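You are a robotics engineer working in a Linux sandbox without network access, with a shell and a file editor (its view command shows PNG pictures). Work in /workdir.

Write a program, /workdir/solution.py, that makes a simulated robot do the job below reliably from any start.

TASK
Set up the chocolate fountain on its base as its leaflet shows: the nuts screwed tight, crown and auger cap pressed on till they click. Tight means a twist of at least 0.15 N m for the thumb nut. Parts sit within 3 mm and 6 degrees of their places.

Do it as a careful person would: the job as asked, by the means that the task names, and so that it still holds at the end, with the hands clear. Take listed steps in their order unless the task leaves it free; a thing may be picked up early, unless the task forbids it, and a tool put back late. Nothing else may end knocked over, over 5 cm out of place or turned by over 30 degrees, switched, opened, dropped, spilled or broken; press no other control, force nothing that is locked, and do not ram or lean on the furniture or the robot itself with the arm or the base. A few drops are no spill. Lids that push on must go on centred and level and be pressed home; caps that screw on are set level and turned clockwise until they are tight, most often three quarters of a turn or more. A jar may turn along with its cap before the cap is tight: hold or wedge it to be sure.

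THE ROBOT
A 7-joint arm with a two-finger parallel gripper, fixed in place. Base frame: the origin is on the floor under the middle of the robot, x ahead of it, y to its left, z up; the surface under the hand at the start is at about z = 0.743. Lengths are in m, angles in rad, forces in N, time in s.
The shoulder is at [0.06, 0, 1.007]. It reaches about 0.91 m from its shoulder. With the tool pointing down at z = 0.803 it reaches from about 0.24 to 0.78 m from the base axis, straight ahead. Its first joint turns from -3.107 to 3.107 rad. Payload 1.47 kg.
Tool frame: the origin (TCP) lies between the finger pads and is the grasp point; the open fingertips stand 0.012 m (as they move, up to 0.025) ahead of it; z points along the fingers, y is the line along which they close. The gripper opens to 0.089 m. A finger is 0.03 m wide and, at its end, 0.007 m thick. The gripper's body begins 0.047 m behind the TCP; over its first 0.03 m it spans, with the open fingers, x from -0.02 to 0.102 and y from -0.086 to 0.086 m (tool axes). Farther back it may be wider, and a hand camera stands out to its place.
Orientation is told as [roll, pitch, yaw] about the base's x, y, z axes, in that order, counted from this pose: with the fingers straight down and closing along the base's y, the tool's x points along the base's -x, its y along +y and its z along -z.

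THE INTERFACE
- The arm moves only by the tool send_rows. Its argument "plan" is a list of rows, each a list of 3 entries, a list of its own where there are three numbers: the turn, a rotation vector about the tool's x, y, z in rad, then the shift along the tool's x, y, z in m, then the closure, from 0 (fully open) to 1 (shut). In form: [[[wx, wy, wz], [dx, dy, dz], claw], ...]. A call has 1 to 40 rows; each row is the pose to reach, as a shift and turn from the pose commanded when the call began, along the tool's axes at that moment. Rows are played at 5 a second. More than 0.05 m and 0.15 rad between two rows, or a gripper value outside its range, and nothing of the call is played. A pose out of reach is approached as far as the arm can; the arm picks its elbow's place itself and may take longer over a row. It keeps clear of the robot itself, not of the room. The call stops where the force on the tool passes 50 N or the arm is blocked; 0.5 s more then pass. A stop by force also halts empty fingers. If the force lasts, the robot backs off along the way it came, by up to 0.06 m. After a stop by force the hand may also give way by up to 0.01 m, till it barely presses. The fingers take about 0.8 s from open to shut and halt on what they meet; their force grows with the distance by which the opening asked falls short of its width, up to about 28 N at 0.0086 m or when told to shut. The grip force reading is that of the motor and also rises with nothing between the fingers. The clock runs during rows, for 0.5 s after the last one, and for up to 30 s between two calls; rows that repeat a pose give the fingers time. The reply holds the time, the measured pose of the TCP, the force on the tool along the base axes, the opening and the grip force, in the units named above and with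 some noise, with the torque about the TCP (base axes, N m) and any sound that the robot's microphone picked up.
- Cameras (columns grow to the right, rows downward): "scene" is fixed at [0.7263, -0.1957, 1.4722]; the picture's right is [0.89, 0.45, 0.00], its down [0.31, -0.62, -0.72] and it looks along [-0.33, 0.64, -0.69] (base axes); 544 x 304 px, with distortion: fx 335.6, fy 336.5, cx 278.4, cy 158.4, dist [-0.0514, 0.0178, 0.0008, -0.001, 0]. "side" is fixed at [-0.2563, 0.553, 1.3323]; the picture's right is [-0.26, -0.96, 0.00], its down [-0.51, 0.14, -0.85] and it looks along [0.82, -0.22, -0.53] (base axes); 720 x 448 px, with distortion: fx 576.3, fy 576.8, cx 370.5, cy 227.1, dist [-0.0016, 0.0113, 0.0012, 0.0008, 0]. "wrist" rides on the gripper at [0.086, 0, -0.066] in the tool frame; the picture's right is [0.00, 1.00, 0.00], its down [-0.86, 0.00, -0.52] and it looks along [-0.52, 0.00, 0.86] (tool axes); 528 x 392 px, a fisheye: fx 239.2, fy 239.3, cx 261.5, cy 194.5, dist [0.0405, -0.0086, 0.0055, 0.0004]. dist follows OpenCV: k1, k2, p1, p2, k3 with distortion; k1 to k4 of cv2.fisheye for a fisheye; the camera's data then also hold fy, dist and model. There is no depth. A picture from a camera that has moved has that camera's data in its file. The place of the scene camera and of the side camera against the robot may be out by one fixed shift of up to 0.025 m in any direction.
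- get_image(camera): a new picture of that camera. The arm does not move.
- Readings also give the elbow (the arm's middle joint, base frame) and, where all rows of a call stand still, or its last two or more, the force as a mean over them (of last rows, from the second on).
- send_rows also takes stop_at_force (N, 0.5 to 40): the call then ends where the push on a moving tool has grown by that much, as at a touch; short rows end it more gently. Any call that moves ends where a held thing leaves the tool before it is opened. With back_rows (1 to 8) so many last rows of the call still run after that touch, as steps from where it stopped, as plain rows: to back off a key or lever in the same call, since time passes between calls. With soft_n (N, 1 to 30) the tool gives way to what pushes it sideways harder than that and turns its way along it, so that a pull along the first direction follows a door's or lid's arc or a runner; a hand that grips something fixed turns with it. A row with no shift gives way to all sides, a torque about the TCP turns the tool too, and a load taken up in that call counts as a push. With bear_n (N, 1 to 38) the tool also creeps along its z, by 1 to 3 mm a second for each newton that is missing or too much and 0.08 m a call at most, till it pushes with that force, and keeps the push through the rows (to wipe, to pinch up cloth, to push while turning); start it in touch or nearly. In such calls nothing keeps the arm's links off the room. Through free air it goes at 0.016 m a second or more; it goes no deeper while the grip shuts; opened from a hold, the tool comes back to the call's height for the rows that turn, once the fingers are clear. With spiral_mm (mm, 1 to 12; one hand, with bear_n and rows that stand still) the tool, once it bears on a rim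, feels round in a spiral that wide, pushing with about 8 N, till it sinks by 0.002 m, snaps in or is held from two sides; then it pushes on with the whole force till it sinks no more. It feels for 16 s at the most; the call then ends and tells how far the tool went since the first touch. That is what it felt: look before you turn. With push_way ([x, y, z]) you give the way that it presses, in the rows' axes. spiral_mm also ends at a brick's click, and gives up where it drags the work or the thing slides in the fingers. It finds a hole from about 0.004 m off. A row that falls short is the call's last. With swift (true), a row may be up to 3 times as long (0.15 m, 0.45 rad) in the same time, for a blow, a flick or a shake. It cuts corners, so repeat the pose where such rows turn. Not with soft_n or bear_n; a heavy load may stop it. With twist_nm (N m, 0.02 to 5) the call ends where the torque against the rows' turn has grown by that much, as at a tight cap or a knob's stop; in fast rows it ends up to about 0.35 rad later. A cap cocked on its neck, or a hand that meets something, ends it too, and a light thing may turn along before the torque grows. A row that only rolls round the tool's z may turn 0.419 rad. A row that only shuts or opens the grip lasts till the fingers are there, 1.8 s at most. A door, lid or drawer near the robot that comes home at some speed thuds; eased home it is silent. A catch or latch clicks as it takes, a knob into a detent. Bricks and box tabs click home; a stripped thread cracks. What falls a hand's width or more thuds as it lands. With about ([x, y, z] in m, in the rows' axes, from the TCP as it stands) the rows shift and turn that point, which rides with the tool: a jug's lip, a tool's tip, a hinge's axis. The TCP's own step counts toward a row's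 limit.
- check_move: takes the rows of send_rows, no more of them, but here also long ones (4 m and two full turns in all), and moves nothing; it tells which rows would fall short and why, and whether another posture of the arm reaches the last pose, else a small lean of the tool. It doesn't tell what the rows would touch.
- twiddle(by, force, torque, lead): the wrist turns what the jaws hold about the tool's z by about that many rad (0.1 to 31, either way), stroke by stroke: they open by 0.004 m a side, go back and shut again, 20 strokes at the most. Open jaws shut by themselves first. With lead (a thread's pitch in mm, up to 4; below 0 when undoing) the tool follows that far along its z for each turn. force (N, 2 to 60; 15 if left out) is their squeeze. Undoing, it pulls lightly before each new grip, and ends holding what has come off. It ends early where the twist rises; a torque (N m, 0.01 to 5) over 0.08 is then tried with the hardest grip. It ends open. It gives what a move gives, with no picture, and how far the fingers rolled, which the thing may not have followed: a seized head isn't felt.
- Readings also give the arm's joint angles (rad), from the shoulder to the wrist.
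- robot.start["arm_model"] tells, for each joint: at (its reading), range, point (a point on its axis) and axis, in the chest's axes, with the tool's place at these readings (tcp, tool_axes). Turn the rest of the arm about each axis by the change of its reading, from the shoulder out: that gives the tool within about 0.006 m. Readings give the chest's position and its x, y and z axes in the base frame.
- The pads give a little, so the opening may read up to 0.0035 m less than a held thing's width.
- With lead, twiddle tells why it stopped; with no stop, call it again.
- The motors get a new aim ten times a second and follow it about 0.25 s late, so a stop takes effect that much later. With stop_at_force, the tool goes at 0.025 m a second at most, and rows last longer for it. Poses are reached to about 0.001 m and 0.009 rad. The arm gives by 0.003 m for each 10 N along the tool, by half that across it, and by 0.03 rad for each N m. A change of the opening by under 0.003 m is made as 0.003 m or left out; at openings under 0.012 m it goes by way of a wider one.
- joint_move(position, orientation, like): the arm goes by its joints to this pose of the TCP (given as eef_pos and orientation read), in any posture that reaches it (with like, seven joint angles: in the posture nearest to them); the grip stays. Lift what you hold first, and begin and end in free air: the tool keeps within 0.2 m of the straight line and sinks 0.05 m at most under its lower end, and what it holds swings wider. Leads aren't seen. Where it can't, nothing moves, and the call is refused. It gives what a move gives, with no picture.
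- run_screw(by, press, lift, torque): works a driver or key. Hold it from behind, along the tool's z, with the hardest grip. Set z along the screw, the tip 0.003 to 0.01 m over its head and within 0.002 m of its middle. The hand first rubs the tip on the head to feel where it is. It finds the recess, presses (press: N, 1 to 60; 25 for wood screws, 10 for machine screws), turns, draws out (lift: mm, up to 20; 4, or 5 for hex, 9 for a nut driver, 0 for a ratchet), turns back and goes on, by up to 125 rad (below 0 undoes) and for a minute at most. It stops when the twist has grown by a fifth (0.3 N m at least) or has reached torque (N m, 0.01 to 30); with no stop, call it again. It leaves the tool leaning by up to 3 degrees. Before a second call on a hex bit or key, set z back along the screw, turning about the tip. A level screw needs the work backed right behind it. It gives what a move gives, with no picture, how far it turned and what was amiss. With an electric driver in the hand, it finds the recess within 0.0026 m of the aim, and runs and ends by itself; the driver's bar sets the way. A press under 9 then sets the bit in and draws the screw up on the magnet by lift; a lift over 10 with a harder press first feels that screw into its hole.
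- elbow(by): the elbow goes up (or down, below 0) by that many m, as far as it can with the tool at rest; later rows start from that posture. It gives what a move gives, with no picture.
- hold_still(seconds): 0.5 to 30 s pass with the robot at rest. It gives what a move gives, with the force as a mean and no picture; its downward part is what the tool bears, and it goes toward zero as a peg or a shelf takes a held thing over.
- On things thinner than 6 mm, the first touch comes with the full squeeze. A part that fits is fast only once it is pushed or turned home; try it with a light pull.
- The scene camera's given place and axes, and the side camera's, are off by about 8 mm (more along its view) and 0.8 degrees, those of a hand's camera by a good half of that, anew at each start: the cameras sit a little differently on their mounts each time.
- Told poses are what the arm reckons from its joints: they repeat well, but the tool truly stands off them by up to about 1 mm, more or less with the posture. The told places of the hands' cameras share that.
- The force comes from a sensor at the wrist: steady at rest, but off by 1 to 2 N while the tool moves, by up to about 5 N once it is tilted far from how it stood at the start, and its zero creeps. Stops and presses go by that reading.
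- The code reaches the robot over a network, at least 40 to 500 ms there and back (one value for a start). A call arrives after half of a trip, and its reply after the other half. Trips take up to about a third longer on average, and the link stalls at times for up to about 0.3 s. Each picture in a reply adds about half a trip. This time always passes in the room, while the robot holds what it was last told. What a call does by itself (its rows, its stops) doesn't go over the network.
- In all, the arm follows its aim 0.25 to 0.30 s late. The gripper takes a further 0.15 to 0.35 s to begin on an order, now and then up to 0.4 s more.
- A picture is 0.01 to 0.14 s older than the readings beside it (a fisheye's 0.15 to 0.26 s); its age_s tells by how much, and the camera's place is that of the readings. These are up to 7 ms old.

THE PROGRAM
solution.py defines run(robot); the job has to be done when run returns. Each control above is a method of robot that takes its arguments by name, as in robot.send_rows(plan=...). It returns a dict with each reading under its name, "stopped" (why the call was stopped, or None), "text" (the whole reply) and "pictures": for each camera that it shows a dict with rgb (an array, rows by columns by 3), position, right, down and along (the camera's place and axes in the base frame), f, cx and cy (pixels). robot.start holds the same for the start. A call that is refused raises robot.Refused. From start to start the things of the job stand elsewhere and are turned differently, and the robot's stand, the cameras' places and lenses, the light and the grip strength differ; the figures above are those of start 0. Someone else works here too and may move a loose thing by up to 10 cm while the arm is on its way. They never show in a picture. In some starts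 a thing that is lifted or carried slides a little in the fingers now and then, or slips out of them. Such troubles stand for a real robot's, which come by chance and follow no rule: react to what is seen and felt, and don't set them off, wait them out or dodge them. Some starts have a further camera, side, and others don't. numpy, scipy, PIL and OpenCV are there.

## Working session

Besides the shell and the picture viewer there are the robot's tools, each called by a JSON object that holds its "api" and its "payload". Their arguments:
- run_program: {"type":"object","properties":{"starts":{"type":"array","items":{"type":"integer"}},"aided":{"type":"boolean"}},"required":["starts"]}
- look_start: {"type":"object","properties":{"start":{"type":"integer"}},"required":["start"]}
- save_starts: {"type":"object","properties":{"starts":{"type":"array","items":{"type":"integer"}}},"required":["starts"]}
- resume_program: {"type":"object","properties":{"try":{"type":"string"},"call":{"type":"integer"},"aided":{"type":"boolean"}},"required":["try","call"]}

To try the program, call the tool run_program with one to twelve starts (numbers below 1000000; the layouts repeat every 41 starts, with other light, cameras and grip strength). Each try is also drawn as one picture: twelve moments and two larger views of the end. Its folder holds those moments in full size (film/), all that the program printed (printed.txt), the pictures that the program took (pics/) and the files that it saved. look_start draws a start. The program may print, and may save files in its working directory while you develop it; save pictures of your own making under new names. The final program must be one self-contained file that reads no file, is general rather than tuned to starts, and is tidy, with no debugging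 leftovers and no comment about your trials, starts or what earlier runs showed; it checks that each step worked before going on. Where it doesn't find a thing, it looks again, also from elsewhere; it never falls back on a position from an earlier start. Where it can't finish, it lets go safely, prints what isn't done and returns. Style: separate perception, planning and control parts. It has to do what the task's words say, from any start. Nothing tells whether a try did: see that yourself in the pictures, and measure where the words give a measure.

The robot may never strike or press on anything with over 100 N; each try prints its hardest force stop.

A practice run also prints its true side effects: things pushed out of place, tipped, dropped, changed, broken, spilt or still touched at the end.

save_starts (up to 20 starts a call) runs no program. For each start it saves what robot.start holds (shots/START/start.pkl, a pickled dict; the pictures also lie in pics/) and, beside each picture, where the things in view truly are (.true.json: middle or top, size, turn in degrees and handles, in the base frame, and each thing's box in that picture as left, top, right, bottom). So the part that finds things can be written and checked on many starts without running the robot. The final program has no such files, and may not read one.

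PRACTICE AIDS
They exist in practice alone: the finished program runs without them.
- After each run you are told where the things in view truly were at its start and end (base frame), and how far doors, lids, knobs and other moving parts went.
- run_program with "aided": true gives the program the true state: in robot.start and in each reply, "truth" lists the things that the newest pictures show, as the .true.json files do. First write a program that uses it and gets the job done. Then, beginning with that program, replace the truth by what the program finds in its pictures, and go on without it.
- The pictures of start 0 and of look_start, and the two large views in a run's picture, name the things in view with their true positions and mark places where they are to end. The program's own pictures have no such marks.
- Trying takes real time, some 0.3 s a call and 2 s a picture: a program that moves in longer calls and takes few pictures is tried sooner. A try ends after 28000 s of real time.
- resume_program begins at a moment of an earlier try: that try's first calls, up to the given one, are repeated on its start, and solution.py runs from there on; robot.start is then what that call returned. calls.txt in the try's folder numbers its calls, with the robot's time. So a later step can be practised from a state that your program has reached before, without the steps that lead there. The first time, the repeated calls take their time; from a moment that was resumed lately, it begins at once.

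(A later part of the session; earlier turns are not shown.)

```bash
cd /workdir && cat dev/src/42_planner.py
```

```text
def hand_points(width, spacing):
    """Points on the edges of the hand's boxes and on their forward faces."""
    points = []
    for low, high in hand_boxes(width):
        gap = spacing if high[2] > -0.05 else 1.6 * spacing
        ticks = [np.linspace(a, b, int((b - a) / gap) + 2) for a, b in zip(low, high)]
        grid = np.stack(np.meshgrid(*ticks), -1).reshape(-1, 3)
        points.append(grid[(np.isclose(grid, low) | np.isclose(grid, high)).any(1)])
    return np.concatenate(points)


def part_points(shape):
    """Points round a part's outline and on its underside."""
    heights = np.linspace(shape.bottom, shape.top, int((shape.top - shape.bottom) / 0.02) + 2)
    radii = np.arange(0, shape.radius + MM, MM)
    points = [circle(radius, shape.bottom)[0][::4] for radius in np.arange(4 * MM, shape.radius - 5 * MM, 12 * MM)]
    for height in heights:
        inside = radii[shape.distance(np.outer(radii, [1, 0, 0]) + height * UP) <= 1.5 * MM]
        points.append(circle(inside.max(initial=0), height)[0][::4])
    return np.concatenate(points)


def righting_lean(axis):
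    """The tool's lean at which a direction in the tool frame points up."""
    return np.arctan2(axis[0], -axis[2])


class Grip:
    """How a part is held between the pads, which lie along its axis. Lengths are in mm.

    `foot` is the height on the part at which the fingertips end, `wall` the radius of a wall
    that is pinched instead of the whole part, and `leans` the tool's angles to the part's axis.
    """

    def __init__(self, width, foot, leans, squeeze=0.0, wall=0.0, across=None, lift=40, release=9):
        self.width, self.foot, self.squeeze, self.wall, self.lift = MM * np.array([width, foot, squeeze, wall, lift])
        self.leans, self.across = DEG * np.array(leans), across
        self.opening, self.release = self.width + 13 * MM, self.width + release * MM

    def variants(self, leans=None):
        """Tool poses in the part's frame, the preferred first."""
        for lean in self.leans if leans is None else leans:
            across = MM * (self.across or -18 * np.clip(lean / (52 * DEG), -1, 1))
            dip = (16 * MM + across * np.sign(lean)) * np.sin(abs(lean))
            axes = attitude(0, lean)
            for side in sorted({-self.wall, self.wall}):
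                yield Pose([0, side, self.foot + dip] - axes @ [across, 0, tip_reach(self.width)], axes)

    def holds(self, width):
        return max(self.width - 5 * MM, EMPTY) < width < self.width + 2.5 * MM

    def centred(self, in_hand):
        """A part's pose in the tool frame, after the pads have squared and centred it."""
        axis = in_hand.axis
        squared = in_hand.turned(np.cross(axis, unit(axis * [1, 0, 1])), in_hand @ (self.foot * UP))
        return squared.shifted([0, self.wall * np.sign(squared.p[1]) - squared.p[1], 0])


GRIPS = {
    SEAL: Grip(22, 1.8, [0, 12, -12, -24, 24], squeeze=18.5),
    AUGER: Grip(26, 104, [15, 31, 0, 45, -15], lift=60),
    TOWER: Grip(34, 137, [31, 15, 45, 0, 55]),
    NUT: Grip(21.5, 2.2, [-20], across=-5, release=6.5),
    SCREEN: Grip(3, 13.5, [45, 53], wall=68, release=7),
    TIERS[0]: Grip(55.5, 17.5, [55, 62]),
    TIERS[1]: Grip(51, 17.5, [55, 45, 62]),
    TIERS[2]: Grip(46.5, 17.5, [45, 55, 35]),
    TIERS[3]: Grip(42, 17.5, [35, 45, 25, 55]),
    CROWN: Grip(56, 8, [25, 10, 40, 0, -15]),
    CAP: Grip(25.5, 15.5, [25, 10, 40, 0, -15]),
}
HEADINGS = np.arange(0, 360, 10) * DEG
LEANS = (-30 * DEG, 65 * DEG)  # between these the hand clears the table
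SPARE_LEANS = DEG * np.array([0, 15, -10, 30, -28, 42, 55])  # for parts that are hemmed in
RIM_OPENING = 19 * MM
ARM_STRETCH = 10 * MM  # how far the arm gives before the base starts to slide
PRESS_OPENING = 12.5 * MM
UPRIGHT_REACH = 0.657  # how far from the shoulder the hand can stand upright over the fountain
PIN_TOP = 172  # mm over the bowl's floor: the top of the seated auger


class Seat:
    """Where a part belongs on the base. Lengths are in mm over the bowl's floor.

    `stops` are the heights at which the part halts on its way down, to be aimed, and `slack`
    is how much too high it may be let go. It fits again after a turn by `period`, and the arm
    needs `leeway` to turn it either way.
    """

    def __init__(self, base, shape, height, stops, slack=4, stud=None, period=0.0, leeway=0.0):
        self.base, self.shape, self.stud, self.period, self.leeway = base, shape, stud, period, leeway
        self.slack = slack * MM
        self.heights = MM * (np.array(stops) - height)
        self.place = Pose(height * MM * UP)
        if stud is not None:
            self.place = upright([0, 0, 0], stud) @ self.place.shifted([STUD_CIRCLE * MM, 0, 0])

    @property
    def pose(self):
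        return self.base.pose @ self.place

    def turn(self, angle):
        self.place = self.place @ upright([0, 0, 0], angle)

    def holds(self, thing):
        offset, tolerance = thing.pose.p - self.pose.p, {AUGER: 4, NUT: 3}.get(self.shape, 2.3) * MM
        return norm(level(offset)) < 2.5 * MM and abs(offset[2]) < tolerance and thing.pose.tilt < 5 * DEG

    def is_under(self, thing):
        """Whether a part has been seen on this seat, if not right down on it."""
        return thing.share > 0.3 and norm(level(thing.pose.p - self.pose.p)) < 4 * MM


class Planner:
    """Chooses poses and ways that the arm can take and that touch nothing."""

    def __init__(self, kinematics, scene):
        self.kinematics, self.scene = kinematics, scene

    def room(self, joints, points, ignore=()):
        """For each posture: the room that points on the tool, and the arm's links, have to the
        parts and the table, and to the surroundings."""
        p, R, axes, hinges = self.kinematics.forward(joints)
        links = np.stack([p - back * R[:, :, 2] for back in (0.2, 0.25)]
                         + [hinges[:, 4] - back * axes[:, 4] for back in (0, 0.07, 0.14, 0.21)]
                         + [hinges[:, 5] + side * axes[:, 5] for side in (-0.03, 0.03)], 1)
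        cloud = np.concatenate([p[:, None] + points @ R.transpose(0, 2, 1), links], 1)
        radii = np.r_[np.zeros(len(points)), np.full(links.shape[1], 0.045)]
        to_parts = self.scene.distance(cloud, ignore)
        to_parts[:, len(points):] += np.where(to_parts[:, len(points):] > 0.055, 1, 0)
        return (to_parts - radii).min(1), (self.scene.surroundings(cloud) - radii + (radii > 0) * 0.02).min(1)

    def costs(self, tools, width, rises=(), ignore=(), margin=1.5 * MM):
        """How bad each tool pose is, with the poses straight above it; and its joint angles."""
        joints, cost = self.kinematics.inverse(tools)
        above = joints
        for rise in rises:
            below = above
            above, more = self.kinematics.inverse([tool.shifted(rise * UP) for tool in tools], below)
            cost += np.where(np.abs(above - below).max(1) < 1.0, more / len(rises), np.inf)
        able = np.flatnonzero(np.isfinite(cost))
        if len(able):
            to_parts, to_surroundings = self.room(joints[able], hand_points(width, 7 * MM), ignore)
            cost[able] += np.where(to_parts > margin, np.clip(1 - (to_parts - margin) / 0.012, 0, None) ** 2 * 2, np.inf)
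            cost[able] += np.clip(1 - to_surroundings / 0.015, 0, None) ** 2
        return cost, joints

    def best(self, tools, width, rises=(), ignore=(), extra=0.0, margin=1.5 * MM):
        """The index of the best tool pose."""
        cost = self.costs(tools, width, rises, ignore, margin)[0] + extra
        if not np.isfinite(cost.min()):
            raise Trouble("the hand cannot get there")
        return cost.argmin()

    def viewpoint(self, target, distance, slant, heading=None, ignore=()):
        """A tool pose from which the camera sees a point, looking `slant` off the vertical."""
        outward = self.kinematics.outward(target)
        tools, extra = [], []
        for turn, change, back in itertools.product(np.arange(-165, 180, 15) * DEG, np.arange(-2, 3) * 9 * DEG, (1, 1.3)):
            sight = np.sin(slant + change) * direction(outward + turn) - np.cos(slant + change) * UP
            eye = target - back * distance * sight
            if any(other.hides(eye, target[None])[0] for other in self.scene.others(*ignore)
                   if norm(np.cross(sight, other.pose.p - eye)) < 0.2):
                continue
            axes = attitude(outward + turn, slant + change + CAMERA_PITCH - 12 * DEG)
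            tools.append(Pose(eye - axes @ CAMERA_MOUNT.p, axes))
            wanted = 0.3 * turn ** 2 if heading is None else 2 * wrap(outward + turn - heading) ** 2
            extra.append(wanted + (change / (15 * DEG)) ** 2 + 5 * (back - 1))
        if not tools:
            raise Trouble("the place is hidden")
        return tools[self.best(tools, FULL_OPENING, extra=np.array(extra), margin=15 * MM)]

    def _placing_costs(self, seat, tool_on_part, turns, thing, margin):
        """How bad it is to put a part down turned by each angle."""
        width = GRIPS[seat.shape].release
        rises = np.linspace(0, seat.heights[0], 3)[1:]
        return np.mean([self.costs([pose @ tool_on_part for pose in spun(seat.pose, turns + leeway)],
                                   width, rises, [thing], margin)[0]
                        for leeway in sorted({-seat.leeway, 0.0, seat.leeway})], 0)

    def _swing_costs(self, picks, places):
        """How bad it is to turn the hand between each tool pose of one list and each of another."""
        before, after = (np.array([wrap(heading_of(tool.R[:, 1]) + np.pi / 2 - self.kinematics.outward(tool.p))
                                   for tool in tools]) for tools in (picks, places))
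        return (0.1 + 0.5 * np.sin(picks[0].tilt)) * np.abs(before[:, None] - after)

    def _picking_costs(self, thing, tools, near, unlike):
        """How bad each tool pose on a loose part is, also for the camera's sight on the way down."""
        grip = GRIPS[thing.shape]
        cost = self.costs(tools, grip.opening, [grip.lift, grip.lift + 0.03], [thing])[0]
        hand = hand_points(grip.opening, 14 * MM)  # even beside the mat, it should keep above the mat's top
        cost += [max(TABLE_Z - (tool @ hand)[:, 2].min(), 0) / MM for tool in tools]
        eyes = np.array([tool @ CAMERA_MOUNT.p for tool in tools])
        spots = thing.pose @ circle(*thing.shape.marks[0])[0]
        close = [other for other in self.scene.others(thing) if norm(level(other.pose.p - thing.pose.p)) < 0.2]
        for spot, rise in itertools.product(spots[::len(spots) // 3 + 1], (0.025, grip.lift + 0.03)):
            cost += 1.5 * np.any([other.hides(spot, eyes + rise * UP) for other in close], 0)
        if near:
            cost += [3 * near.gap(tool)[1] + 20 * near.gap(tool)[0] for tool in tools]
        for tried in unlike:
            cost += [2 * np.exp(-norm(np.divide(tried.gap(tool), (0.03, 25 * DEG))) ** 2) for tool in tools]
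        return cost

    def grasp(self, thing, seat=None, near=None, unlike=()):
        """The tool's pose on a loose part; if possible one in which it can also be put on its seat.

        A grasp is preferred that is like the pose `near`, and not like those in `unlike`.
        """
        if thing.toppled:
            return self._grasp_toppled(thing, near, unlike)
        grip = GRIPS[thing.shape]
        period = seat.period if seat and seat.period else HEADINGS[1]
        matching = np.where(np.abs(wrap(HEADINGS[:, None] - HEADINGS, period)) < DEG, 0, np.inf)
        least, tool = np.inf, None
        for handicap, leans in ((0, grip.leans), (20, SPARE_LEANS)):
            for rank, variant in enumerate(grip.variants(leans) if least > handicap else ()):
                picks = [pose @ variant for pose in spun(thing.pose, HEADINGS)]
                cost = self._picking_costs(thing, picks, near, unlike) + handicap + 0.15 * rank
                if seat and cost.min() < least:
                    swings = self._swing_costs(picks, [pose @ variant for pose in spun(seat.pose, HEADINGS)])
                    placing = self._placing_costs(seat, variant, HEADINGS, thing, -0.5 * MM)
                    cost += np.minimum((matching + swings + placing).min(1), 50)
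                if cost.min() < least:
                    least, tool = cost.min(), picks[cost.argmin()]
        if not tool:
            raise Trouble(f"the hand cannot get at the {thing.shape.name}")
        return tool

    def can_take(self, thing, without=()):
        """Whether the hand can get at a part, or could if some other parts were gone."""
        loose = self.scene.loose
        self.scene.loose = [other for other in loose if other not in without]
        try:
            self.grasp(thing)
        except Trouble:
            return False
        finally:
            self.scene.loose = loose
        return True

    def first_to_take(self, things):
        """One of the things that the hand can get at, else what hems the first one in: a neighbour or the base."""
        for thing in filter(self.can_take, things):
            return thing
        thing, base = things[0], self.scene.base
        near = [other for other in self.scene.loose if other not in things and norm(other.pose.p - thing.pose.p) < 0.2]
        if not self.can_take(thing, near):
            under_bowl = thing.middle[2] < base.pose.p[2] and norm(level(thing.middle - base.pose.p)) < BASE.radius + 0.04
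            return base if under_bowl else thing

        def rank(other):
            gap = norm(other.pose.p - thing.pose.p) - other.shape.radius - 0.3 * other.shape.top
            return not self.can_take(thing, [other]), other.shape is AUGER, gap

        return min(filter(self.can_take, near), key=rank, default=thing)

    def _grasp_toppled(self, thing, near, unlike):
        """The tool's pose across a toppled part, such that leaning the hand stands it up best."""
        grip, pose = GRIPS[thing.shape], thing.pose
        waists = {NUT: [11], AUGER: [120, 100, 80, 60]}.get(thing.shape, [thing.shape.middle[2] / MM])
        turns = HEADINGS if pose.tilt > 165 * DEG else DEG * np.array([0, 15, 165, 180, 195, 345])
        tools, extra = [], []
        for waist, turn, lean, across in itertools.product(pose @ np.outer(waists, MM * UP), turns,
                                                           DEG * np.array([-28, -20, -10, 0, 15, 30]),
                                                           MM * np.array([-8, 0, 7])):
            def corner_dip(lean):
                return 16 * MM * abs(np.sin(lean)) + across * np.sin(lean)

            height = waist[2] - thing.middle[2] + thing.shape.depth(pose.tilt) - 1.5 * MM
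            axes, deep = attitude(heading_of(pose.axis) + turn, lean), min((height - corner_dip(lean)) / np.cos(lean), 9 * MM)
            if deep > 1 * MM:
                axis = pose.axis @ axes
                end = np.clip(righting_lean(axis), *LEANS)
                tools.append(Pose(waist - axes @ [across, 0, tip_reach(grip.width) - deep], axes))
                extra.append(abs(righting_lean(axis) - end) / (10 * DEG) + (corner_dip(end) - deep) / (6 * MM)
                             + 8 * abs(axis[1]) + abs(norm(waist - pose.p) - MM * waists[0]) / 0.04)
        cost = self._picking_costs(thing, tools, near, unlike) + extra if tools else [np.inf]
        if not np.isfinite(np.min(cost)):
            raise Trouble(f"the hand cannot get at the toppled {thing.shape.name}")
        return tools[np.argmin(cost)]

    def turn_for(self, seat, in_hand, thing):
        """By how much to turn a seat, so that the arm can put the held part on it; None if it cannot."""
        turns, tool = np.arange(0, 2 * np.pi - DEG, seat.period or HEADINGS[1]), in_hand.inverse()
        cost = self._placing_costs(seat, tool, turns, thing, -3.5 * MM)
        cost += self._swing_costs([thing.pose @ tool], [pose @ tool for pose in spun(seat.pose, turns)])[0]
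        return turns[cost.argmin()] if np.isfinite(cost.min()) else None

    def parking(self, thing, in_hand):
        """A tool pose that stands the held part on a roomy spot of the mat, as upright as may be."""
        x, y = np.meshgrid(np.arange(-0.24, 0.25, 0.015), np.arange(-0.14, 0.15, 0.015))
        spots = self.scene.mat @ np.c_[x.ravel(), y.ravel(), 0 * x.ravel()]
        room = np.min([norm(level(spots - other.middle)) - other.shape.radius for other in self.scene.things], 0)
        room = np.minimum(room - thing.shape.radius, 0.05) - 0.03 * np.abs(norm(level(spots - self.kinematics.shoulder)) - 0.48)
        order = [k for k in np.argsort(-room)[:20] if room[k] > 0]
        if not order:
            raise Trouble(f"there is no room for the {thing.shape.name}")
        width, axes = GRIPS[thing.shape].release, attitude(0, np.clip(righting_lean(in_hand.axis), *LEANS))
        lowest = (np.r_[hand_points(width, 14 * MM), in_hand @ part_points(thing.shape)] @ axes[2]).min()
        tool = Pose(-level(axes @ (in_hand @ thing.shape.middle)) - lowest * UP, axes)
        tools = [upright(spots[k], heading) @ tool for k in order for heading in HEADINGS[::2]]
        return tools[self.best(tools, width, [0.04], extra=np.repeat(-100 * room[order], len(HEADINGS[::2])))]

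    def fingertips_over(self, point, in_funnel=False):
        """A tool pose, as upright as may be, with the fingertips a little over a point.

        A leaning hand stands off, so that its push still goes through the point.
        """
        tools, extra = [], []
        for lean, heading in itertools.product(DEG * np.array([0, 1.5, 3, 5, 10, 15]), HEADINGS):
            axes, off = attitude(heading, lean), 14 * MM * lean if in_funnel else 12 * MM * bool(lean)
            tools.append(Pose(point + 8 * MM * UP - axes @ [-off, 0, tip_reach(PRESS_OPENING)], axes))
            extra.append(lean / DEG)
        return tools[self.best(tools, PRESS_OPENING, extra=np.array(extra), margin=-5 * MM)]

    def stroke(self, stud):
        """The first and last heading between which the hand can turn a nut on a stud."""
        grip, headings = GRIPS[NUT], np.arange(52, -53, -4) * DEG
        tools = [pose @ next(grip.variants()) for pose in spun(stud, headings)]
        cost, joints = self.costs(tools, grip.release, [0.025], self.scene.things)
        first, best = 0, (0.0, 0.0)
        for last in range(len(headings)):
            if not np.isfinite(cost[last]):
                first = last + 1
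            elif np.abs(joints[last] - joints[max(last - 1, first)]).max() > 0.4:
                first = last
            elif headings[first] - headings[last] > best[0] - best[1]:
                best = (headings[first], headings[last])
        return best

    def rim_path(self, angle, place):
        """Tool poses that pinch the bowl's rim and draw the base round and to a place.

        The turn is cut short if need be. Also gives the pose in which the base will end.
        """
        slope, options = 47.5 * DEG, []
        for heading, side in itertools.product(HEADINGS, (-1, 1)):
            out = direction(heading)
            along, across = -np.cos(slope) * out - np.sin(slope) * UP, side * np.cross(UP, out)
            pinch = Pose(92 * MM * out + 20.5 * MM * UP - 5 * MM * along, np.c_[across, np.cross(along, across), along])
            stations = self._base_stations(out, angle, place)
            clear = pinch.shifted(-0.04 * along)
            stretch = ARM_STRETCH * unit(stations[-1].p - stations[0].p) * (abs(angle) < 15 * DEG)
            tools = [stations[0] @ clear] + [station @ pinch for station in stations[:-1]]
            tools += [stations[-1].shifted(stretch) @ pinch, stations[-1] @ clear]
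            crowded = any(norm(level(thing.pose.p - station.p)) < 0.07 + thing.shape.radius
                          for thing in self.scene.loose for station in stations)
            options.append((tools, stations[-1], (norm(level(stations[-1].p - place)) / 0.02) ** 2 + 20 * crowded))
        cost, joints = self.costs([tool for option in options for tool in option[0]], RIM_OPENING, [0.03], self.scene.built)
        smooth = np.abs(np.diff(joints.reshape(len(options), -1, 7), axis=1)).max((1, 2)) < 0.8
        cost = np.where(smooth, cost.reshape(len(options), -1).mean(1), np.inf) + [option[2] for option in options]
        if cost.min() > 8 and abs(angle) > 25 * DEG:
            return self.rim_path(0.75 * angle, place)
        if not np.isfinite(cost.min()):
            raise Trouble("the base cannot be turned")
        return options[cost.argmin()][:2]

    def _base_stations(self, out, angle, place):
        """Poses of the base as it is drawn by the rim at `out`: it slides, turns, and slides again.

        Drawn sideways, it turns about a point on its other side; drawn in or out, it only slides.
        """
        base, pivot = self.scene.base.pose, -35 * MM * out
        turned = base.turned(angle * UP, base @ pivot)
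        ways = np.array([base.R @ out, turned.R @ out])
        slides = np.clip(np.linalg.solve(ways @ ways.T + 0.15 * np.eye(2), ways @ (place - turned.p)), -0.03, 0.03)
        slid = base.shifted(slides[0] * ways[0])
        stations = [base] + [slid.turned(part * UP, slid @ pivot) for part in np.linspace(0, angle, 6)]
        return stations + [stations[-1].shifted(slides[1] * ways[1])]

    def resting_pose(self, tool, turn):
        """A high pose near the robot, that far round it from the tool."""
        joints = np.array([[self.kinematics.outward(tool.p) + turn, -0.2, 0, 1.6, 0, 1.35, 0]])
        p, R = self.kinematics.forward(joints)[:2]
        return Pose(p[0], R[0]), joints[0]

    def route(self, start, start_joints, goal, width, held=None):
        """Poses from start to goal: straight up, over by the joints, and straight down."""
        points = hand_points(width, 14 * MM)
        if held:
            points = np.r_[points, start.inverse() @ (held.pose @ part_points(held.shape))]
        goal_joints, cost = self.kinematics.inverse([goal])
        if not np.isfinite(cost[0]):
            raise Trouble("the hand cannot get there")
        rises = [0, 0.02, 0.05, 0.09, 0.14, 0.19, 0.24, 0.30, 0.36]
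        ups = self._column(start, self.kinematics.plain(start, start_joints), rises)
        downs = self._column(goal, goal_joints[0], rises)
        ends = np.minimum(*self.room(np.array([ups[0], downs[0]]), points))
        best = (-np.inf, None)
        pairs = sorted(itertools.product(range(len(ups)), range(len(downs))),
                       key=lambda pair: max(start.p[2] + rises[pair[0]], goal.p[2] + rises[pair[1]]) + 0.004 * sum(pair))
        for detour, (a, b) in itertools.product((None, self._arch, self._retreat), pairs):
            path = self._between([ups[a]] + ([detour(ups[a], downs[b])] if detour else []) + [downs[b]])
            path, tilt = self._kept_upright(path, held.pose.axis @ start.R) if held else (path, 0.0)
            places = self.kinematics.forward(path)[0]
            needed = np.minimum(0.022, np.minimum(
                ends[0] - 2 * MM + 0.5 * norm(places - start.p), ends[1] - 2 * MM + 0.5 * norm(places - goal.p)))
            spare = min((np.minimum(*self.room(path, points)) - needed).min(), 0.0)
            if spare > -0.012 and spare - 0.02 * tilt > best[0]:
                best = (spare - 0.02 * tilt, (a, b, path))
            if best[0] == 0:
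                break
        if best[1] is None:
            raise Trouble("there is no free way")
        a, b, path = best[1]
        over = [Pose(p, R) for p, R in zip(*self.kinematics.forward(path)[:2])]
        corners = [start] + 2 * [start.shifted(rises[a] * UP)] + over[1:-1] + [goal.shifted(rises[b] * UP), goal]
        return [pose for here, there in itertools.pairwise(corners) for pose in line(here, there, 0.045, 0.14)]

    def _column(self, tool, joints, rises):
        """Postures for a pose and those above it, as far up as the arm reaches."""
        column = [joints]
        for rise in rises[1:]:
            joints, cost = self.kinematics.inverse([tool.shifted(rise * UP)], column[-1])
            if not np.isfinite(cost[0]):
                break
            column.append(joints[0])
        return column

    def _kept_upright(self, path, axis):
        """Bends a path, so that a held part tilts little more on the way than at the ends.

        Where the arm cannot do that, the path stays. Also gives the tilt that is then too much.
        """
        p, R = self.kinematics.forward(path)[:2]
        tilts = np.arccos(np.clip((R @ axis)[:, 2], -1, 1))
        excess = np.clip(tilts - max(tilts[0], tilts[-1]) - 8 * DEG, 0, None)
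        if not excess.any():
            return path, 0.0
        righted = rotation(excess[:, None] * unit(np.cross(R @ axis, UP))) @ R
        joints, cost = self.kinematics.inverse([Pose(*pose) for pose in zip(p, righted)], path)
        if np.isfinite(cost[excess > 0]).all() and np.abs(np.diff(joints, axis=0)).max() < 0.5:
            return joints, 0.0
        return path, excess.max()

    def _arch(self, a, b):
        """A posture half way between two others, a little higher than both and nearer to the robot."""
        middle = (a + b) / 2
        p, R = self.kinematics.forward(np.array([middle, a, b]))[:2]
        top = p[0] + (p[1:, 2].max() + 0.02 - p[0, 2]) * UP - 0.05 * direction(self.kinematics.outward(p[0]))
        joints, cost = self.kinematics.inverse([Pose(top, R[0])], middle)
        return joints[0] if np.isfinite(cost[0]) else middle

    @staticmethod
    def _retreat(a, b):
        """A high posture near the robot, half way between two others."""
        middle = (a + b) / 2
        return np.array([middle[0], -0.3, 0, 1.65, 0, 1.3, middle[6]])

    def _between(self, stations):
        path = [stations[0]]
        for a, b in itertools.pairwise(stations):
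            p, R = self.kinematics.forward(np.linspace(a, b, 9))[:2]
            gaps = np.array([Pose(p[k], R[k]).gap(Pose(p[k + 1], R[k + 1])) for k in range(8)])
            path += list(np.linspace(a, b, int(8 * (gaps / [0.04, 0.125]).max()) + 2)[1:])
```

```bash
cd /workdir && cat dev/src/50_arm.py dev/tail.py dev/lib.py dev/resume.py dev/L dev/V tmp/verify.py tmp/n1.py tmp/w1.py
```

```text
# ======================================================================================
# Control
# ======================================================================================


class Arm:
    """Moves the arm. Its `aim` is where the tool would stand if nothing pushed against it."""

    GIVE = 0.3 * MM  # how far to give way for each newton of sideways push

    def __init__(self, robot):
        self.robot = robot
        self.kinematics = Kinematics(robot.start)
        self.clicks = 0
        self.dropped = False
        self._read(robot.start)
        self.aim = self.pose
        self.claw = 0.0

    def _read(self, reply):
        axes = Rotation.from_euler("xyz", reply["orientation"]).as_matrix() @ np.diag([-1.0, 1.0, -1.0])
        self.pose = Pose(reply["eef_pos"], axes)
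        self.force = np.array(reply["wrist_force"])
        self.torque = np.array(reply["torque"])
        self.width = reply["gripper_width"]
        self.joints = np.array(reply["joint angles"])
        self.stopped = reply["stopped"]
        self.dropped |= "held thing" in (self.stopped or "")
        self.clicks += any(sound in reply["text"] for sound in ("snap", "click"))

    def _ask(self, control, **arguments):
        try:
            return control(**arguments)
        except self.robot.Refused as refusal:
            raise Trouble(f"the robot refused ({refusal})") from None

    @staticmethod
    def claw_for(width):
        return float(np.clip(1 - width / FULL_OPENING, 0, 1))

    def play(self, poses, claws=None, **options):
        """Goes through the poses; tells whether it got to their end."""
        claws = claws or [self.claw] * len(poses)
        for first in range(0, len(poses), 40):
            part = list(zip(poses, claws))[first:first + 40]
            steps = [(self.aim.inverse() @ pose, claw) for pose, claw in part]
            plan = [[rotation_vector(step.R).tolist(), step.p.tolist(), claw] for step, claw in steps]
            self._read(self._ask(self.robot.send_rows, plan=plan, **options))
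            self.aim, self.claw = part[-1]
            if self.stopped:
                self.aim = self.pose
                return False
        return True

    def move(self, goal, step=0.04, turn=0.12, rest=1, **options):
        return self.play(line(self.aim, goal, step, turn) + [goal] * rest, **options)

    def reach(self, goal, poses=None):
        """Goes to a pose in free air, and makes up for what the tool then stands off it.

        The joints move in tiny steps, so a small miss is mostly chance and is only partly believed.
        """
        for _ in range(4):
            if not self.play((poses or line(self.aim, goal, 0.02, 0.08)) + [goal] * 2):
                return False
            distance, angle = self.pose.gap(goal)
            close = distance < 1 * MM and angle < 0.45 * DEG
            self.aim, poses = self.aim.toward(self.pose, 0.25 if close else 0.6 if distance < 2 * MM else 1), None
            if close or distance > 0.012:
                break
        return distance < 3 * MM

    def swing(self, goal, joints):
        """Goes by the joints, through free air; tells whether that could be done."""
        angles = Rotation.from_matrix(goal.R @ np.diag([-1.0, 1.0, -1.0])).as_euler("xyz")
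        try:
            self._read(self.robot.joint_move(position=goal.p.tolist(), orientation=angles.tolist(),
                                             like=joints.tolist()))
        except self.robot.Refused:
            return False
        self.aim = self.pose
        return not self.stopped

    def raise_elbow(self):
        """Brings the elbow back up if it has drifted to one side."""
        if abs(np.sin(self.joints[1]) * np.sin(self.joints[2])) > 0.25:
            with contextlib.suppress(self.robot.Refused):
                self._read(self.robot.elbow(by=0.2))

    def advance(self, shift, force=4.0, step=3 * MM):
        """Goes straight on, but stops at a touch; tells whether it touched."""
        start, way = self.aim, unit(shift)
        if self.move(start.shifted(shift), step, rest=2, stop_at_force=force):
            return False
        self.aim = start.shifted((self.pose.p - start.p) @ way * way)
        return True

    def press(self, limit, done):
        """Touches what is under the fingertips and pushes it down, ever harder, until done().

        Tells whether it got that far before the push reached its limit.
        """
        unloaded = self.force
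        if not self.advance(-0.02 * UP, step=2 * MM):
            return False
        aims, finished = [self.aim], done()
        while not finished and self.force[2] - unloaded[2] < limit and len(aims) < 40:
            aims.append(self.aim.shifted(self.GIVE * level(self.force - unloaded) - 1.5 * MM * UP))
            stopped = not self.play([aims[-1]] * 2)
            finished = done()
            if stopped:
                aims = [self.aim]
                break
        self.play(aims[::-2] + line(aims[0], aims[0].shifted(8 * MM * UP), 4 * MM))
        return finished

    def give_way(self, unloaded):
        """Takes a lasting sideways push as a sign that the aim is off, so that the next move eases it."""
        self.aim = self.aim.shifted(-0.3 * self.GIVE * level(self.force - unloaded))

    def turn_to_stop(self, point, angle, twist):
        """Turns slowly about the vertical through a point; tells whether something stopped it."""
        poses = [self.aim.turned(part * UP, point) for part in np.linspace(0, angle, int(abs(angle) / (2.3 * DEG)) + 2)]
        return not self.play(poses[1:] + poses[-1:], twist_nm=twist)

    def twist_about(self, point):
        """The torque on the tool about the vertical through a point."""
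        return (self.torque + np.cross(self.pose.p - point, self.force))[2]

    def open(self, width):
        """Asks for an opening; 0 is the hardest grip."""
        return self.play([self.aim], [self.claw_for(width)])

    def rest(self, seconds=0.5):
        self._read(self._ask(self.robot.hold_still, seconds=seconds))

    def picture(self, camera="wrist"):
        return self._ask(self.robot.get_image, camera=camera)["pictures"][camera]




# ---------------------------------------------------------------- development only
import pickle, time, traceback, functools
_L=open('log.txt','w'); _S={'n':0,'t':0,'views':[],'truth':{},'depth':0,'job':None}
np.set_printoptions(suppress=True,linewidth=250,precision=1)
def _log(*a): print(f"{_S['n']:4d} {_S['t']:6.1f}",' '*_S['depth'],*a,file=_L,flush=True)
class _Robot:
    def __init__(s,r): s.r=r; s.start=r.start; s.Refused=r.Refused
    def __getattr__(s,name):
        def call(**k):
            _S['n']+=1
            try: rep=getattr(s.r,name)(**k)
            except s.r.Refused as e: _log('REFUSED',name,e); raise
            _S['t']=rep.get('time_s',_S['t'])
            if name!='get_image':
                extra=[l for l in rep['text'].split('\n') if l.startswith(('heard','stopped'))]
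                _log('.',name[:4],len(k.get('plan',())),{a:b for a,b in k.items() if a in('stop_at_force','twist_nm')} or '',np.array(rep['eef_pos'])*1e3,'F',np.array(rep['wrist_force']),'T%.2f'%rep['torque'][2],'h%.1f'%(rep['orientation'][2]/DEG),'w %.1f g %.0f'%(rep['gripper_width']*1e3,rep['grip_force']),'q',np.array(rep['joint angles']),'e%.2f'%rep['elbow'][2],*[e[:90] for e in extra])
            else: _S['truth']=rep.get('truth')
            return rep
        return call
def _fmt(x):
    if isinstance(x,Thing): return f"<{x.shape.name} {x.pose.p*1e3} t{x.pose.tilt/DEG:.1f}"+(f" y{x.pose.yaw/DEG:.1f}" if x.shape.period else '')+f" s{getattr(x,'share',0):.2f}>"
    if isinstance(x,Seat): return f"seat{x.pose.p*1e3}"
    if isinstance(x,Shape): return x.name
    if isinstance(x,Pose): return f"P{x.p*1e3}h{(heading_of(x.R[:,1])+np.pi/2)/DEG:.0f}/{np.arccos(min(1,abs(x.R[2,2])))/DEG:.0f}"
    if isinstance(x,View): return f"v{x.index}"
    if isinstance(x,(list,tuple)): return '['+' '.join(map(_fmt,x[:15]))+']' if x and not isinstance(x[0],Pose) else '[..]'
    if isinstance(x,(float,np.floating)): return f"{x:.4f}"
    if isinstance(x,np.ndarray): return str(np.round(x,4).tolist())
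    return '' if callable(x) else str(x)
def _wrap(cls,name,after=None):
    f=getattr(cls,name)
    @functools.wraps(f)
    def g(s,*a,**k):
        _log('>',name,*map(_fmt,a)); _S['depth']+=1; t=time.process_time()
        try: r=f(s,*a,**k)
        except Trouble as e:
            if not getattr(e,'told',0): _log('TROUBLE',name,e); e.told=1
            raise
        finally: _S['depth']-=1
        _log('<',name,_fmt(r) if r is not None else '',after(s,*a) if after else '',f'cpu{time.process_time()-t:.0f}')
        return r
    setattr(cls,name,g)
_look=Worker.look
def _look2(s):
    v=_look(s); v.index=len(_S['views']); _S['views'].append(1)
    names={id(x):k for k,x in globals().items() if isinstance(x,Shape)}
    things=[(t.shape.name,t.pose.p,t.pose.R,'built' if t in s.scene.built else 'held' if t is s.held else 'loose') for t in s.scene.things+([s.held] if s.held else [])]
    pickle.dump(dict(rgb=v.rgb,focus=v.focus,centre=v.centre,bend=v.bend,tool=(v.tool.p,v.tool.R),width=v.width,mount=(s.mount.p,s.mount.R),things=things,truth=_S['truth'],call=_S['n'],mat=(s.scene.mat.p,s.scene.mat.R),mat_colour=s.scene.mat_colour),open(f'v{v.index:03d}.pkl','wb'))
    _log('view',v.index); return v
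Worker.look=_look2
def _wrapf(name,after):
    f=globals()[name]
    def g(*a,**k):
        pre=after(*a); r=f(*a,**k); _log('=',name,pre,'->',after(*a),_fmt(r)); return r
    globals()[name]=g
for _n in('refit','fit_held','fit_seated'): _wrapf(_n,lambda t,*a:_fmt(t))
_ig=is_gone
def is_gone(t,*a):
    r=_ig(t,*a)
    if r: _log('= GONE',_fmt(t))
    return r
_wrapf('fit_fountain',lambda b,*a:_fmt(b[0]))
_wrap(Worker,'survey',lambda s,*a:_fmt(s.scene.things)+' mount '+str(np.r_[(CAMERA_MOUNT.inverse()@s.mount).p,rotation_vector((CAMERA_MOUNT.inverse()@s.mount).R)]*1e3))
_wrap(Worker,'lower_to',lambda s,seat,*a:'h %.1f'%(s.height_over(seat)*1e3))
_wrap(NutDriver,'tighten',lambda s,*a:'h%.1f '%(s.height*1e3)+str(np.round(np.array(_S['tw'][1:])-_S['tw'][0],2).tolist()+(_S['tw'].clear() or [])))
_S['tw']=[]; _ta=Arm.twist_about
def _ta2(s,p): r=_ta(s,p); _S['tw'].append(r); return r
Arm.twist_about=_ta2
for _n in('come_down','close_on','put_down','travel','untangle','pick','bring','release','press','sits','refind_fountain','lift_clear'): _wrap(Worker,_n)
for _n in [n for n in vars(Job) if n.startswith(('turn_base','screw_down','recover','feel_','click_on','fallen_','withdraw'))]: _wrap(Job,_n)
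_wrap(Job,'fit_next',lambda s:'DONE '+str(13-len(s.left)))
_run=run
def run(robot):
    try: _run(_Robot(robot))
    except Exception: _log(traceback.format_exc()); print(traceback.format_exc()[-200:])
    print('time',_S['t'],'calls',_S['n'],'views',len(_S['views']))
import pickle,glob,time,json,sys,os
_src=''.join(open(f).read() for f in sorted(glob.glob('/workdir/dev/src/*.py')))
open('/workdir/tmp/all.py','w').write(_src)
exec(compile(_src,'/workdir/tmp/all.py','exec'))
np.set_printoptions(suppress=True,linewidth=220,precision=2)
SHAPES={'fountain base':BASE,'shaft seal':SEAL,'fountain auger':AUGER,'fountain tower':TOWER,'crumb screen':SCREEN,'thumb nut':NUT,'fountain crown':CROWN,'auger cap':CAP,**{t.name:t for t in TIERS}}
def true_thing(t):
    s=SHAPES.get(t['name'])
    if s is None: return None
    c=np.array(t['centre']); y=t['yaw']*DEG; z=t['foot_top_z'][0] if t['tilt']<2 else c[2]-s.top/2
    if s is BASE: z+=0.072
    if s in(BASE,TOWER): y+=np.pi/2
    if s is TOWER: c=c-0.0113*direction(y)
    th=Thing(s,upright([c[0],c[1],z],y)); th.tilt=t['tilt']; return th
def start_truth(n):
    T={}
    for f in glob.glob(f'/workdir/shots/{n}/pics/*.true.json'):
        for t in json.load(open(f))['things']: T[(t['name'],tuple(t['centre']))]=t
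    return [x for x in map(true_thing,T.values()) if x]
def load(run,mount=CAMERA_MOUNT):
    V=[]
    for e in pickle.load(open(f'/workdir/runs/{run}/log.pkl','rb')):
        if 'wrist' in e[1]['pictures']:
            v=View(e[1]['pictures']['wrist'],Pose(e[2],e[3]),e[4] if len(e)>4 else FULL_OPENING,mount); v.tag=e[0]; v.rep=e[1]; V.append(v)
    return V
def mount_of(x): return nudged(CAMERA_MOUNT,np.array(x)*1e-3)
def mount_x(m): d=CAMERA_MOUNT.inverse()@m; return np.r_[d.p,rotation_vector(d.R)]*1e3
def overlay(v,things,others=(),scale=4,half=None,size=None,plain=False,text=''):
    P=np.concatenate([t.edges(v.camera.p)[0] for t in things]); seen=v.sees(P,list(things)+list(others)); uv=v.pixels(P)
    lo,hi=uv.min(0),uv.max(0); c=(lo+hi)/2; half=half or (hi-lo).max()/2+6
    if size: scale=size/(2*half)
    n=int(round(2*half*scale)); M=np.array([[scale,0,-(c[0]-half)*scale],[0,scale,-(c[1]-half)*scale]])
    im=cv2.warpAffine(v.rgb[...,::-1],M,(n,n),flags=cv2.INTER_CUBIC)
    if not plain:
        for u in uv[seen]: cv2.circle(im,tuple(int(a) for a in (M@[*u,1])*16),13,(0,255,0),-1,cv2.LINE_AA,4)
    cv2.putText(im,text,(3,14),0,.45,(0,255,255)); return im
def sheet(ims,cols,name='a'):
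    ims=list(ims); ims+=[ims[0]*0]*(-len(ims)%cols)
    cv2.imwrite(f'/workdir/tmp/{name}.png',np.vstack([np.hstack(ims[i:i+cols]) for i in range(0,len(ims),cols)]))
ALL={s.name:s for s in [BASE,SEAL,AUGER,TOWER,NUT,SCREEN,CROWN,CAP]+TIERS}
def lv(run,k):
    d=pickle.load(open(glob.glob(f'/workdir/runs/{run}*/v{k:03d}.pkl')[0] if '_' not in run else f'/workdir/runs/{run}/v{k:03d}.pkl','rb'))
    data=dict(rgb=d['rgb'],f=d['focus'][0],fy=d['focus'][1],cx=d['centre'][0],cy=d['centre'][1],model='fisheye',dist=d['bend'],position=[0,0,0],right=[1,0,0],down=[0,1,0],along=[0,0,1])
    v=View(data,Pose(*d['tool']),d['width'],Pose(*d['mount'])); v.d=d; v.k=k; v.things=[]
    for name,p,R,role in d['things']: t=Thing(ALL[name],Pose(p,R)); t.role=role; v.things.append(t)
    v.built=[t for t in v.things if t.role=='built']; v.held=([t for t in v.things if t.role=='held'] or [None])[0]; v.loose=[t for t in v.things if t.role=='loose']
    v.truth=d['truth'] or []; v.mat=Pose(*d['mat']); return v
def nviews(run): return len(glob.glob(f'/workdir/runs/{run}/v*.pkl'))
def full(v,things=None,scale=1.0,plain=False):
    things=v.things if things is None else things
    im=cv2.resize(v.rgb[...,::-1],None,fx=scale,fy=scale,interpolation=cv2.INTER_CUBIC)
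    if things and not plain:
        P=np.concatenate([t.edges(v.camera.p)[0] for t in things]); uv=v.pixels(P[v.sees(P,v.things)])
        for u in uv: cv2.circle(im,tuple(int(a) for a in ((u+.5)*scale-.5)*16),10,(0,255,0),-1,cv2.LINE_AA,4)
    cv2.putText(im,f"v{v.k} c{v.d['call']}",(3,14),0,.45,(0,255,255)); return im
def planner_of(v,n):
    s=pickle.load(open(f'/workdir/shots/{n%41}/start.pkl','rb')); K=Kinematics(s); sc=Scene(); sc.mat=v.mat; sc.unknown=0; sc.built=v.built; sc.loose=v.loose; sc.mat_colour=v.d['mat_colour']; return K,sc,Planner(K,sc)
# resume.py RUN_startN view stop_after : builds a solution.py that goes on from the state logged with that view
import sys,subprocess
exec(open('/workdir/dev/lib.py').read())
run,k,stop=sys.argv[1],int(sys.argv[2]),int(sys.argv[3]); v=lv(run,k); n=int(run.split('start')[1])
s=pickle.load(open(f'/workdir/shots/{n%41}/start.pkl','rb')) if os.path.exists(f'/workdir/shots/{n%41}/start.pkl') else None
subprocess.run(['/workdir/dev/build.sh']); P=lambda p:f'Pose({p.p.tolist()},{p.R.tolist()})'
open('/workdir/solution.py','a').write(f'''
_init=Job.__init__; _fit_next=Job.fit_next
def _init2(s,robot):
    for key,value in {({k:s[k] for k in ('arm_model','chest position','chest axes')})!r}.items(): robot.start.setdefault(key,value)
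    _init(s,robot); ALL={{x.name:x for x in [BASE]+LEAFLET}}
    s.mount={P(Pose(*v.d['mount']))}; s.calibrated=True; s.scene.mat={P(v.mat)}; s.scene.mat_colour=np.array({v.d['mat_colour'].tolist()})
    s.scene.built=[{','.join(f'Thing(ALL[{t.shape.name!r}],{P(t.pose)})' for t in v.built)}]
    s.left=s.left[len(s.scene.built)-1:]; s.arm.claw=s.arm.claw_for(s.arm.width)
    s.open_studs=[a for a in s.open_studs if not any(t.shape is NUT and norm(level(t.pose.p-s.nut_seat(a).pose.p))<.01 for t in s.scene.built)]
def _fit_next2(s):
    if 13-len(s.left)>={stop} or s.setbacks>5: print('stop at',13-len(s.left)); s.left=[]; return
    _fit_next(s)
Job.__init__=_init2; Job.fit_next=_fit_next2
''')
print('call',v.d['call'],[t.shape.name for t in v.built])
#!/bin/bash
# L run [from to] : log without robot calls ; with from/to: all lines of those call numbers
f=$(ls -d /workdir/runs/$1* | head -1)/log.txt
if [ -z "$2" ]; then grep -vE '^ *[0-9]+ +[0-9.]+ +(\. |view|[<>] travel|< (bring|release|pick))' $f | cut -c1-${W:-200} | sed 's/  */ /g'
else awk -v a=$2 -v b=${3:-99999} '$1>=a && $1<=b' $f | cut -c1-${W:-200} | sed 's/  */ /g'; fi
#!/usr/bin/env python3
# V run cols scale [plain] [crop=x0,y0,x1,y1] k...   -> tmp/a.png
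exec(open('/workdir/dev/lib.py').read())
a=sys.argv[1:]; run,cols,sc=a[0],int(a[1]),float(a[2]); a=a[3:]; plain='plain' in a; a=[x for x in a if x!='plain']; crop=None
if a[0].startswith('crop='): crop=[int(int(x)*sc) for x in a.pop(0)[5:].split(',')]
ims=[]
for k in a:
    r,k=k.split(':') if ':' in k else (run,k)
    v=lv(r,int(k)); im=full(v,scale=sc,plain=plain)
    if crop: im=im[crop[1]:crop[3],crop[0]:crop[2]].copy(); cv2.putText(im,f"v{v.k} c{v.d['call']}",(3,14),0,.45,(0,255,255))
    ims.append(im)
sheet(ims,cols)
import sys,glob,re,pickle,numpy as np
for d in sorted(glob.glob(f'runs/{sys.argv[1]}_start*')):
    L=open(d+'/log.txt').read()
    tw=[sum(sorted(eval(m))[-3:])/3 for m in re.findall(r'< tighten True h[\d.]+ (\[[^\]]*\])',L)]
    seal=re.findall(r'= fit_seated <shaft seal .*?-> <shaft seal \[([-\d. ]+)\] t([\d.]+) s([\d.]+)',L)[-1]
    snaps=len(re.findall(r'heard[^\n]*(?:snap|click)',L)); thud=len(re.findall('thud',L)); crack=len(re.findall('crack',L))
    F=max(np.linalg.norm(np.array(m.split(),float)) for m in re.findall(r' F \[([-\d. ]+)\]',L))
    print(d[5:],'done',re.findall(r'DONE (\d+)',L)[-1],'twists',np.round(tw,2),'seal z',seal[0].split()[2],'t',seal[1],'snaps',snaps,'thuds',thud,'cracks',crack,'maxF %.0f'%F)
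exec(open('/workdir/tmp/w1.py').read().split("if __name__")[0])
def surveys(run):
    L=open(f'runs/{run}/log.txt').read(); L=L[L.rindex('CHAOS'):]
    return [[int(k) for k in re.findall(r' view (\d+)',s[:s.index('< survey')])] for s in L.split('> survey')[1:]]
if __name__=='__main__':
  run='035_start221'; p=np.array([0.537,0.35,0.754]); ims=[]
  for ks in surveys(run)[:2]:
    V=[lv(run,k) for k in ks]; w=lv(run,ks[-1]+1); K,sc,P=planner_of(V[-1],221)
    tv=sc.top_view(V); 
    sc_=tv._spot_score('dark',7*MM,16*MM); d=norm(level(tv.ground-p)); print('spot',sc_[d<.012].max(),[np.round(c*1e3) for c in tv.candidates(NUT,sc.built,6)])
    t=Thing(NUT,Pose([*p[:2],TABLE_Z])); near=nearest_views(V,p,sc.built); s=settle(t,near,sc.built); print([v.k for v in near],s,colour_share(t,near,sc.built,sc.mat_colour))
    s=fit_rest(t,near,sc.built,s,TABLE_Z-MM); print(s,t.middle*1e3,t.pose.tilt/DEG,colour_share(t,near,sc.built,sc.mat_colour))
    for v in near:
        print(v.k,sample(v.rgb,v.pixels(t.middle[None]))/sc.mat_colour,sample(v.rgb,v.pixels(t.middle[None]+[0,.02,0]))/sc.mat_colour); ims.append(crop(v,p,.04,200))
  sheet([np.clip(i*2.0,0,255).astype(np.uint8) for i in ims],4)
exec(open('/workdir/dev/lib.py').read())
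import re
def after_last_chaos(run):
    L=open(f'runs/{run}/log.txt').read(); L=L[L.rindex('CHAOS'):]
    return [int(k) for k in re.findall(r' view (\d+)',L)]
def crop(v,p,half=0.07,size=300,text=''):
    c=v.pixels(np.array([p]))[0]; h=half*239/norm(v.camera.p-p); s=size/(2*h)
    im=cv2.warpAffine(v.rgb[...,::-1],np.array([[s,0,-(c[0]-h)*s],[0,s,-(c[1]-h)*s]]),(size,size),flags=cv2.INTER_CUBIC)
    cv2.putText(im,text,(3,14),0,.45,(0,255,255)); return im
if __name__=='__main__':
    ims=[]
    for run,name,p in [('035_start200','smallest tier',(0.499,0.351,0.853)),('035_start203','fountain crown',(0.42,0.4,0.769)),('035_start215','thumb nut',(0.63,0.278,0.826)),('035_start218','smallest tier',(0.447,0.249,0.85)),('035_start209','shaft seal',(0.541,-0.054,0.82)),('035_start212','shaft seal',(0.443,-0.11,0.748)),('035_start221','thumb nut',(0.537,0.35,0.754))]:
        ks=after_last_chaos(run); V=[lv(run,k) for k in (ks[:14] if run[-3:] not in('212','221') else ks[-14:])]; p=np.array(p)
        tr=[x for u in V for x in u.truth if x['name']==name and norm(np.array(x['centre'])-p)<.01]
        print(run,[(x['centre'],x['tilt']) for x in tr[:1]],len(tr))
        near=sorted([v for v in V if v.sees(p[None],[])[0]],key=lambda v:(not v.sees(p[None],v.built)[0],norm(v.camera.p-p)))[:2]
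        ims+=[crop(v,p,text=run[-3:]+' v%d'%v.k,size=250) for v in near]
    sheet(ims,5)
```

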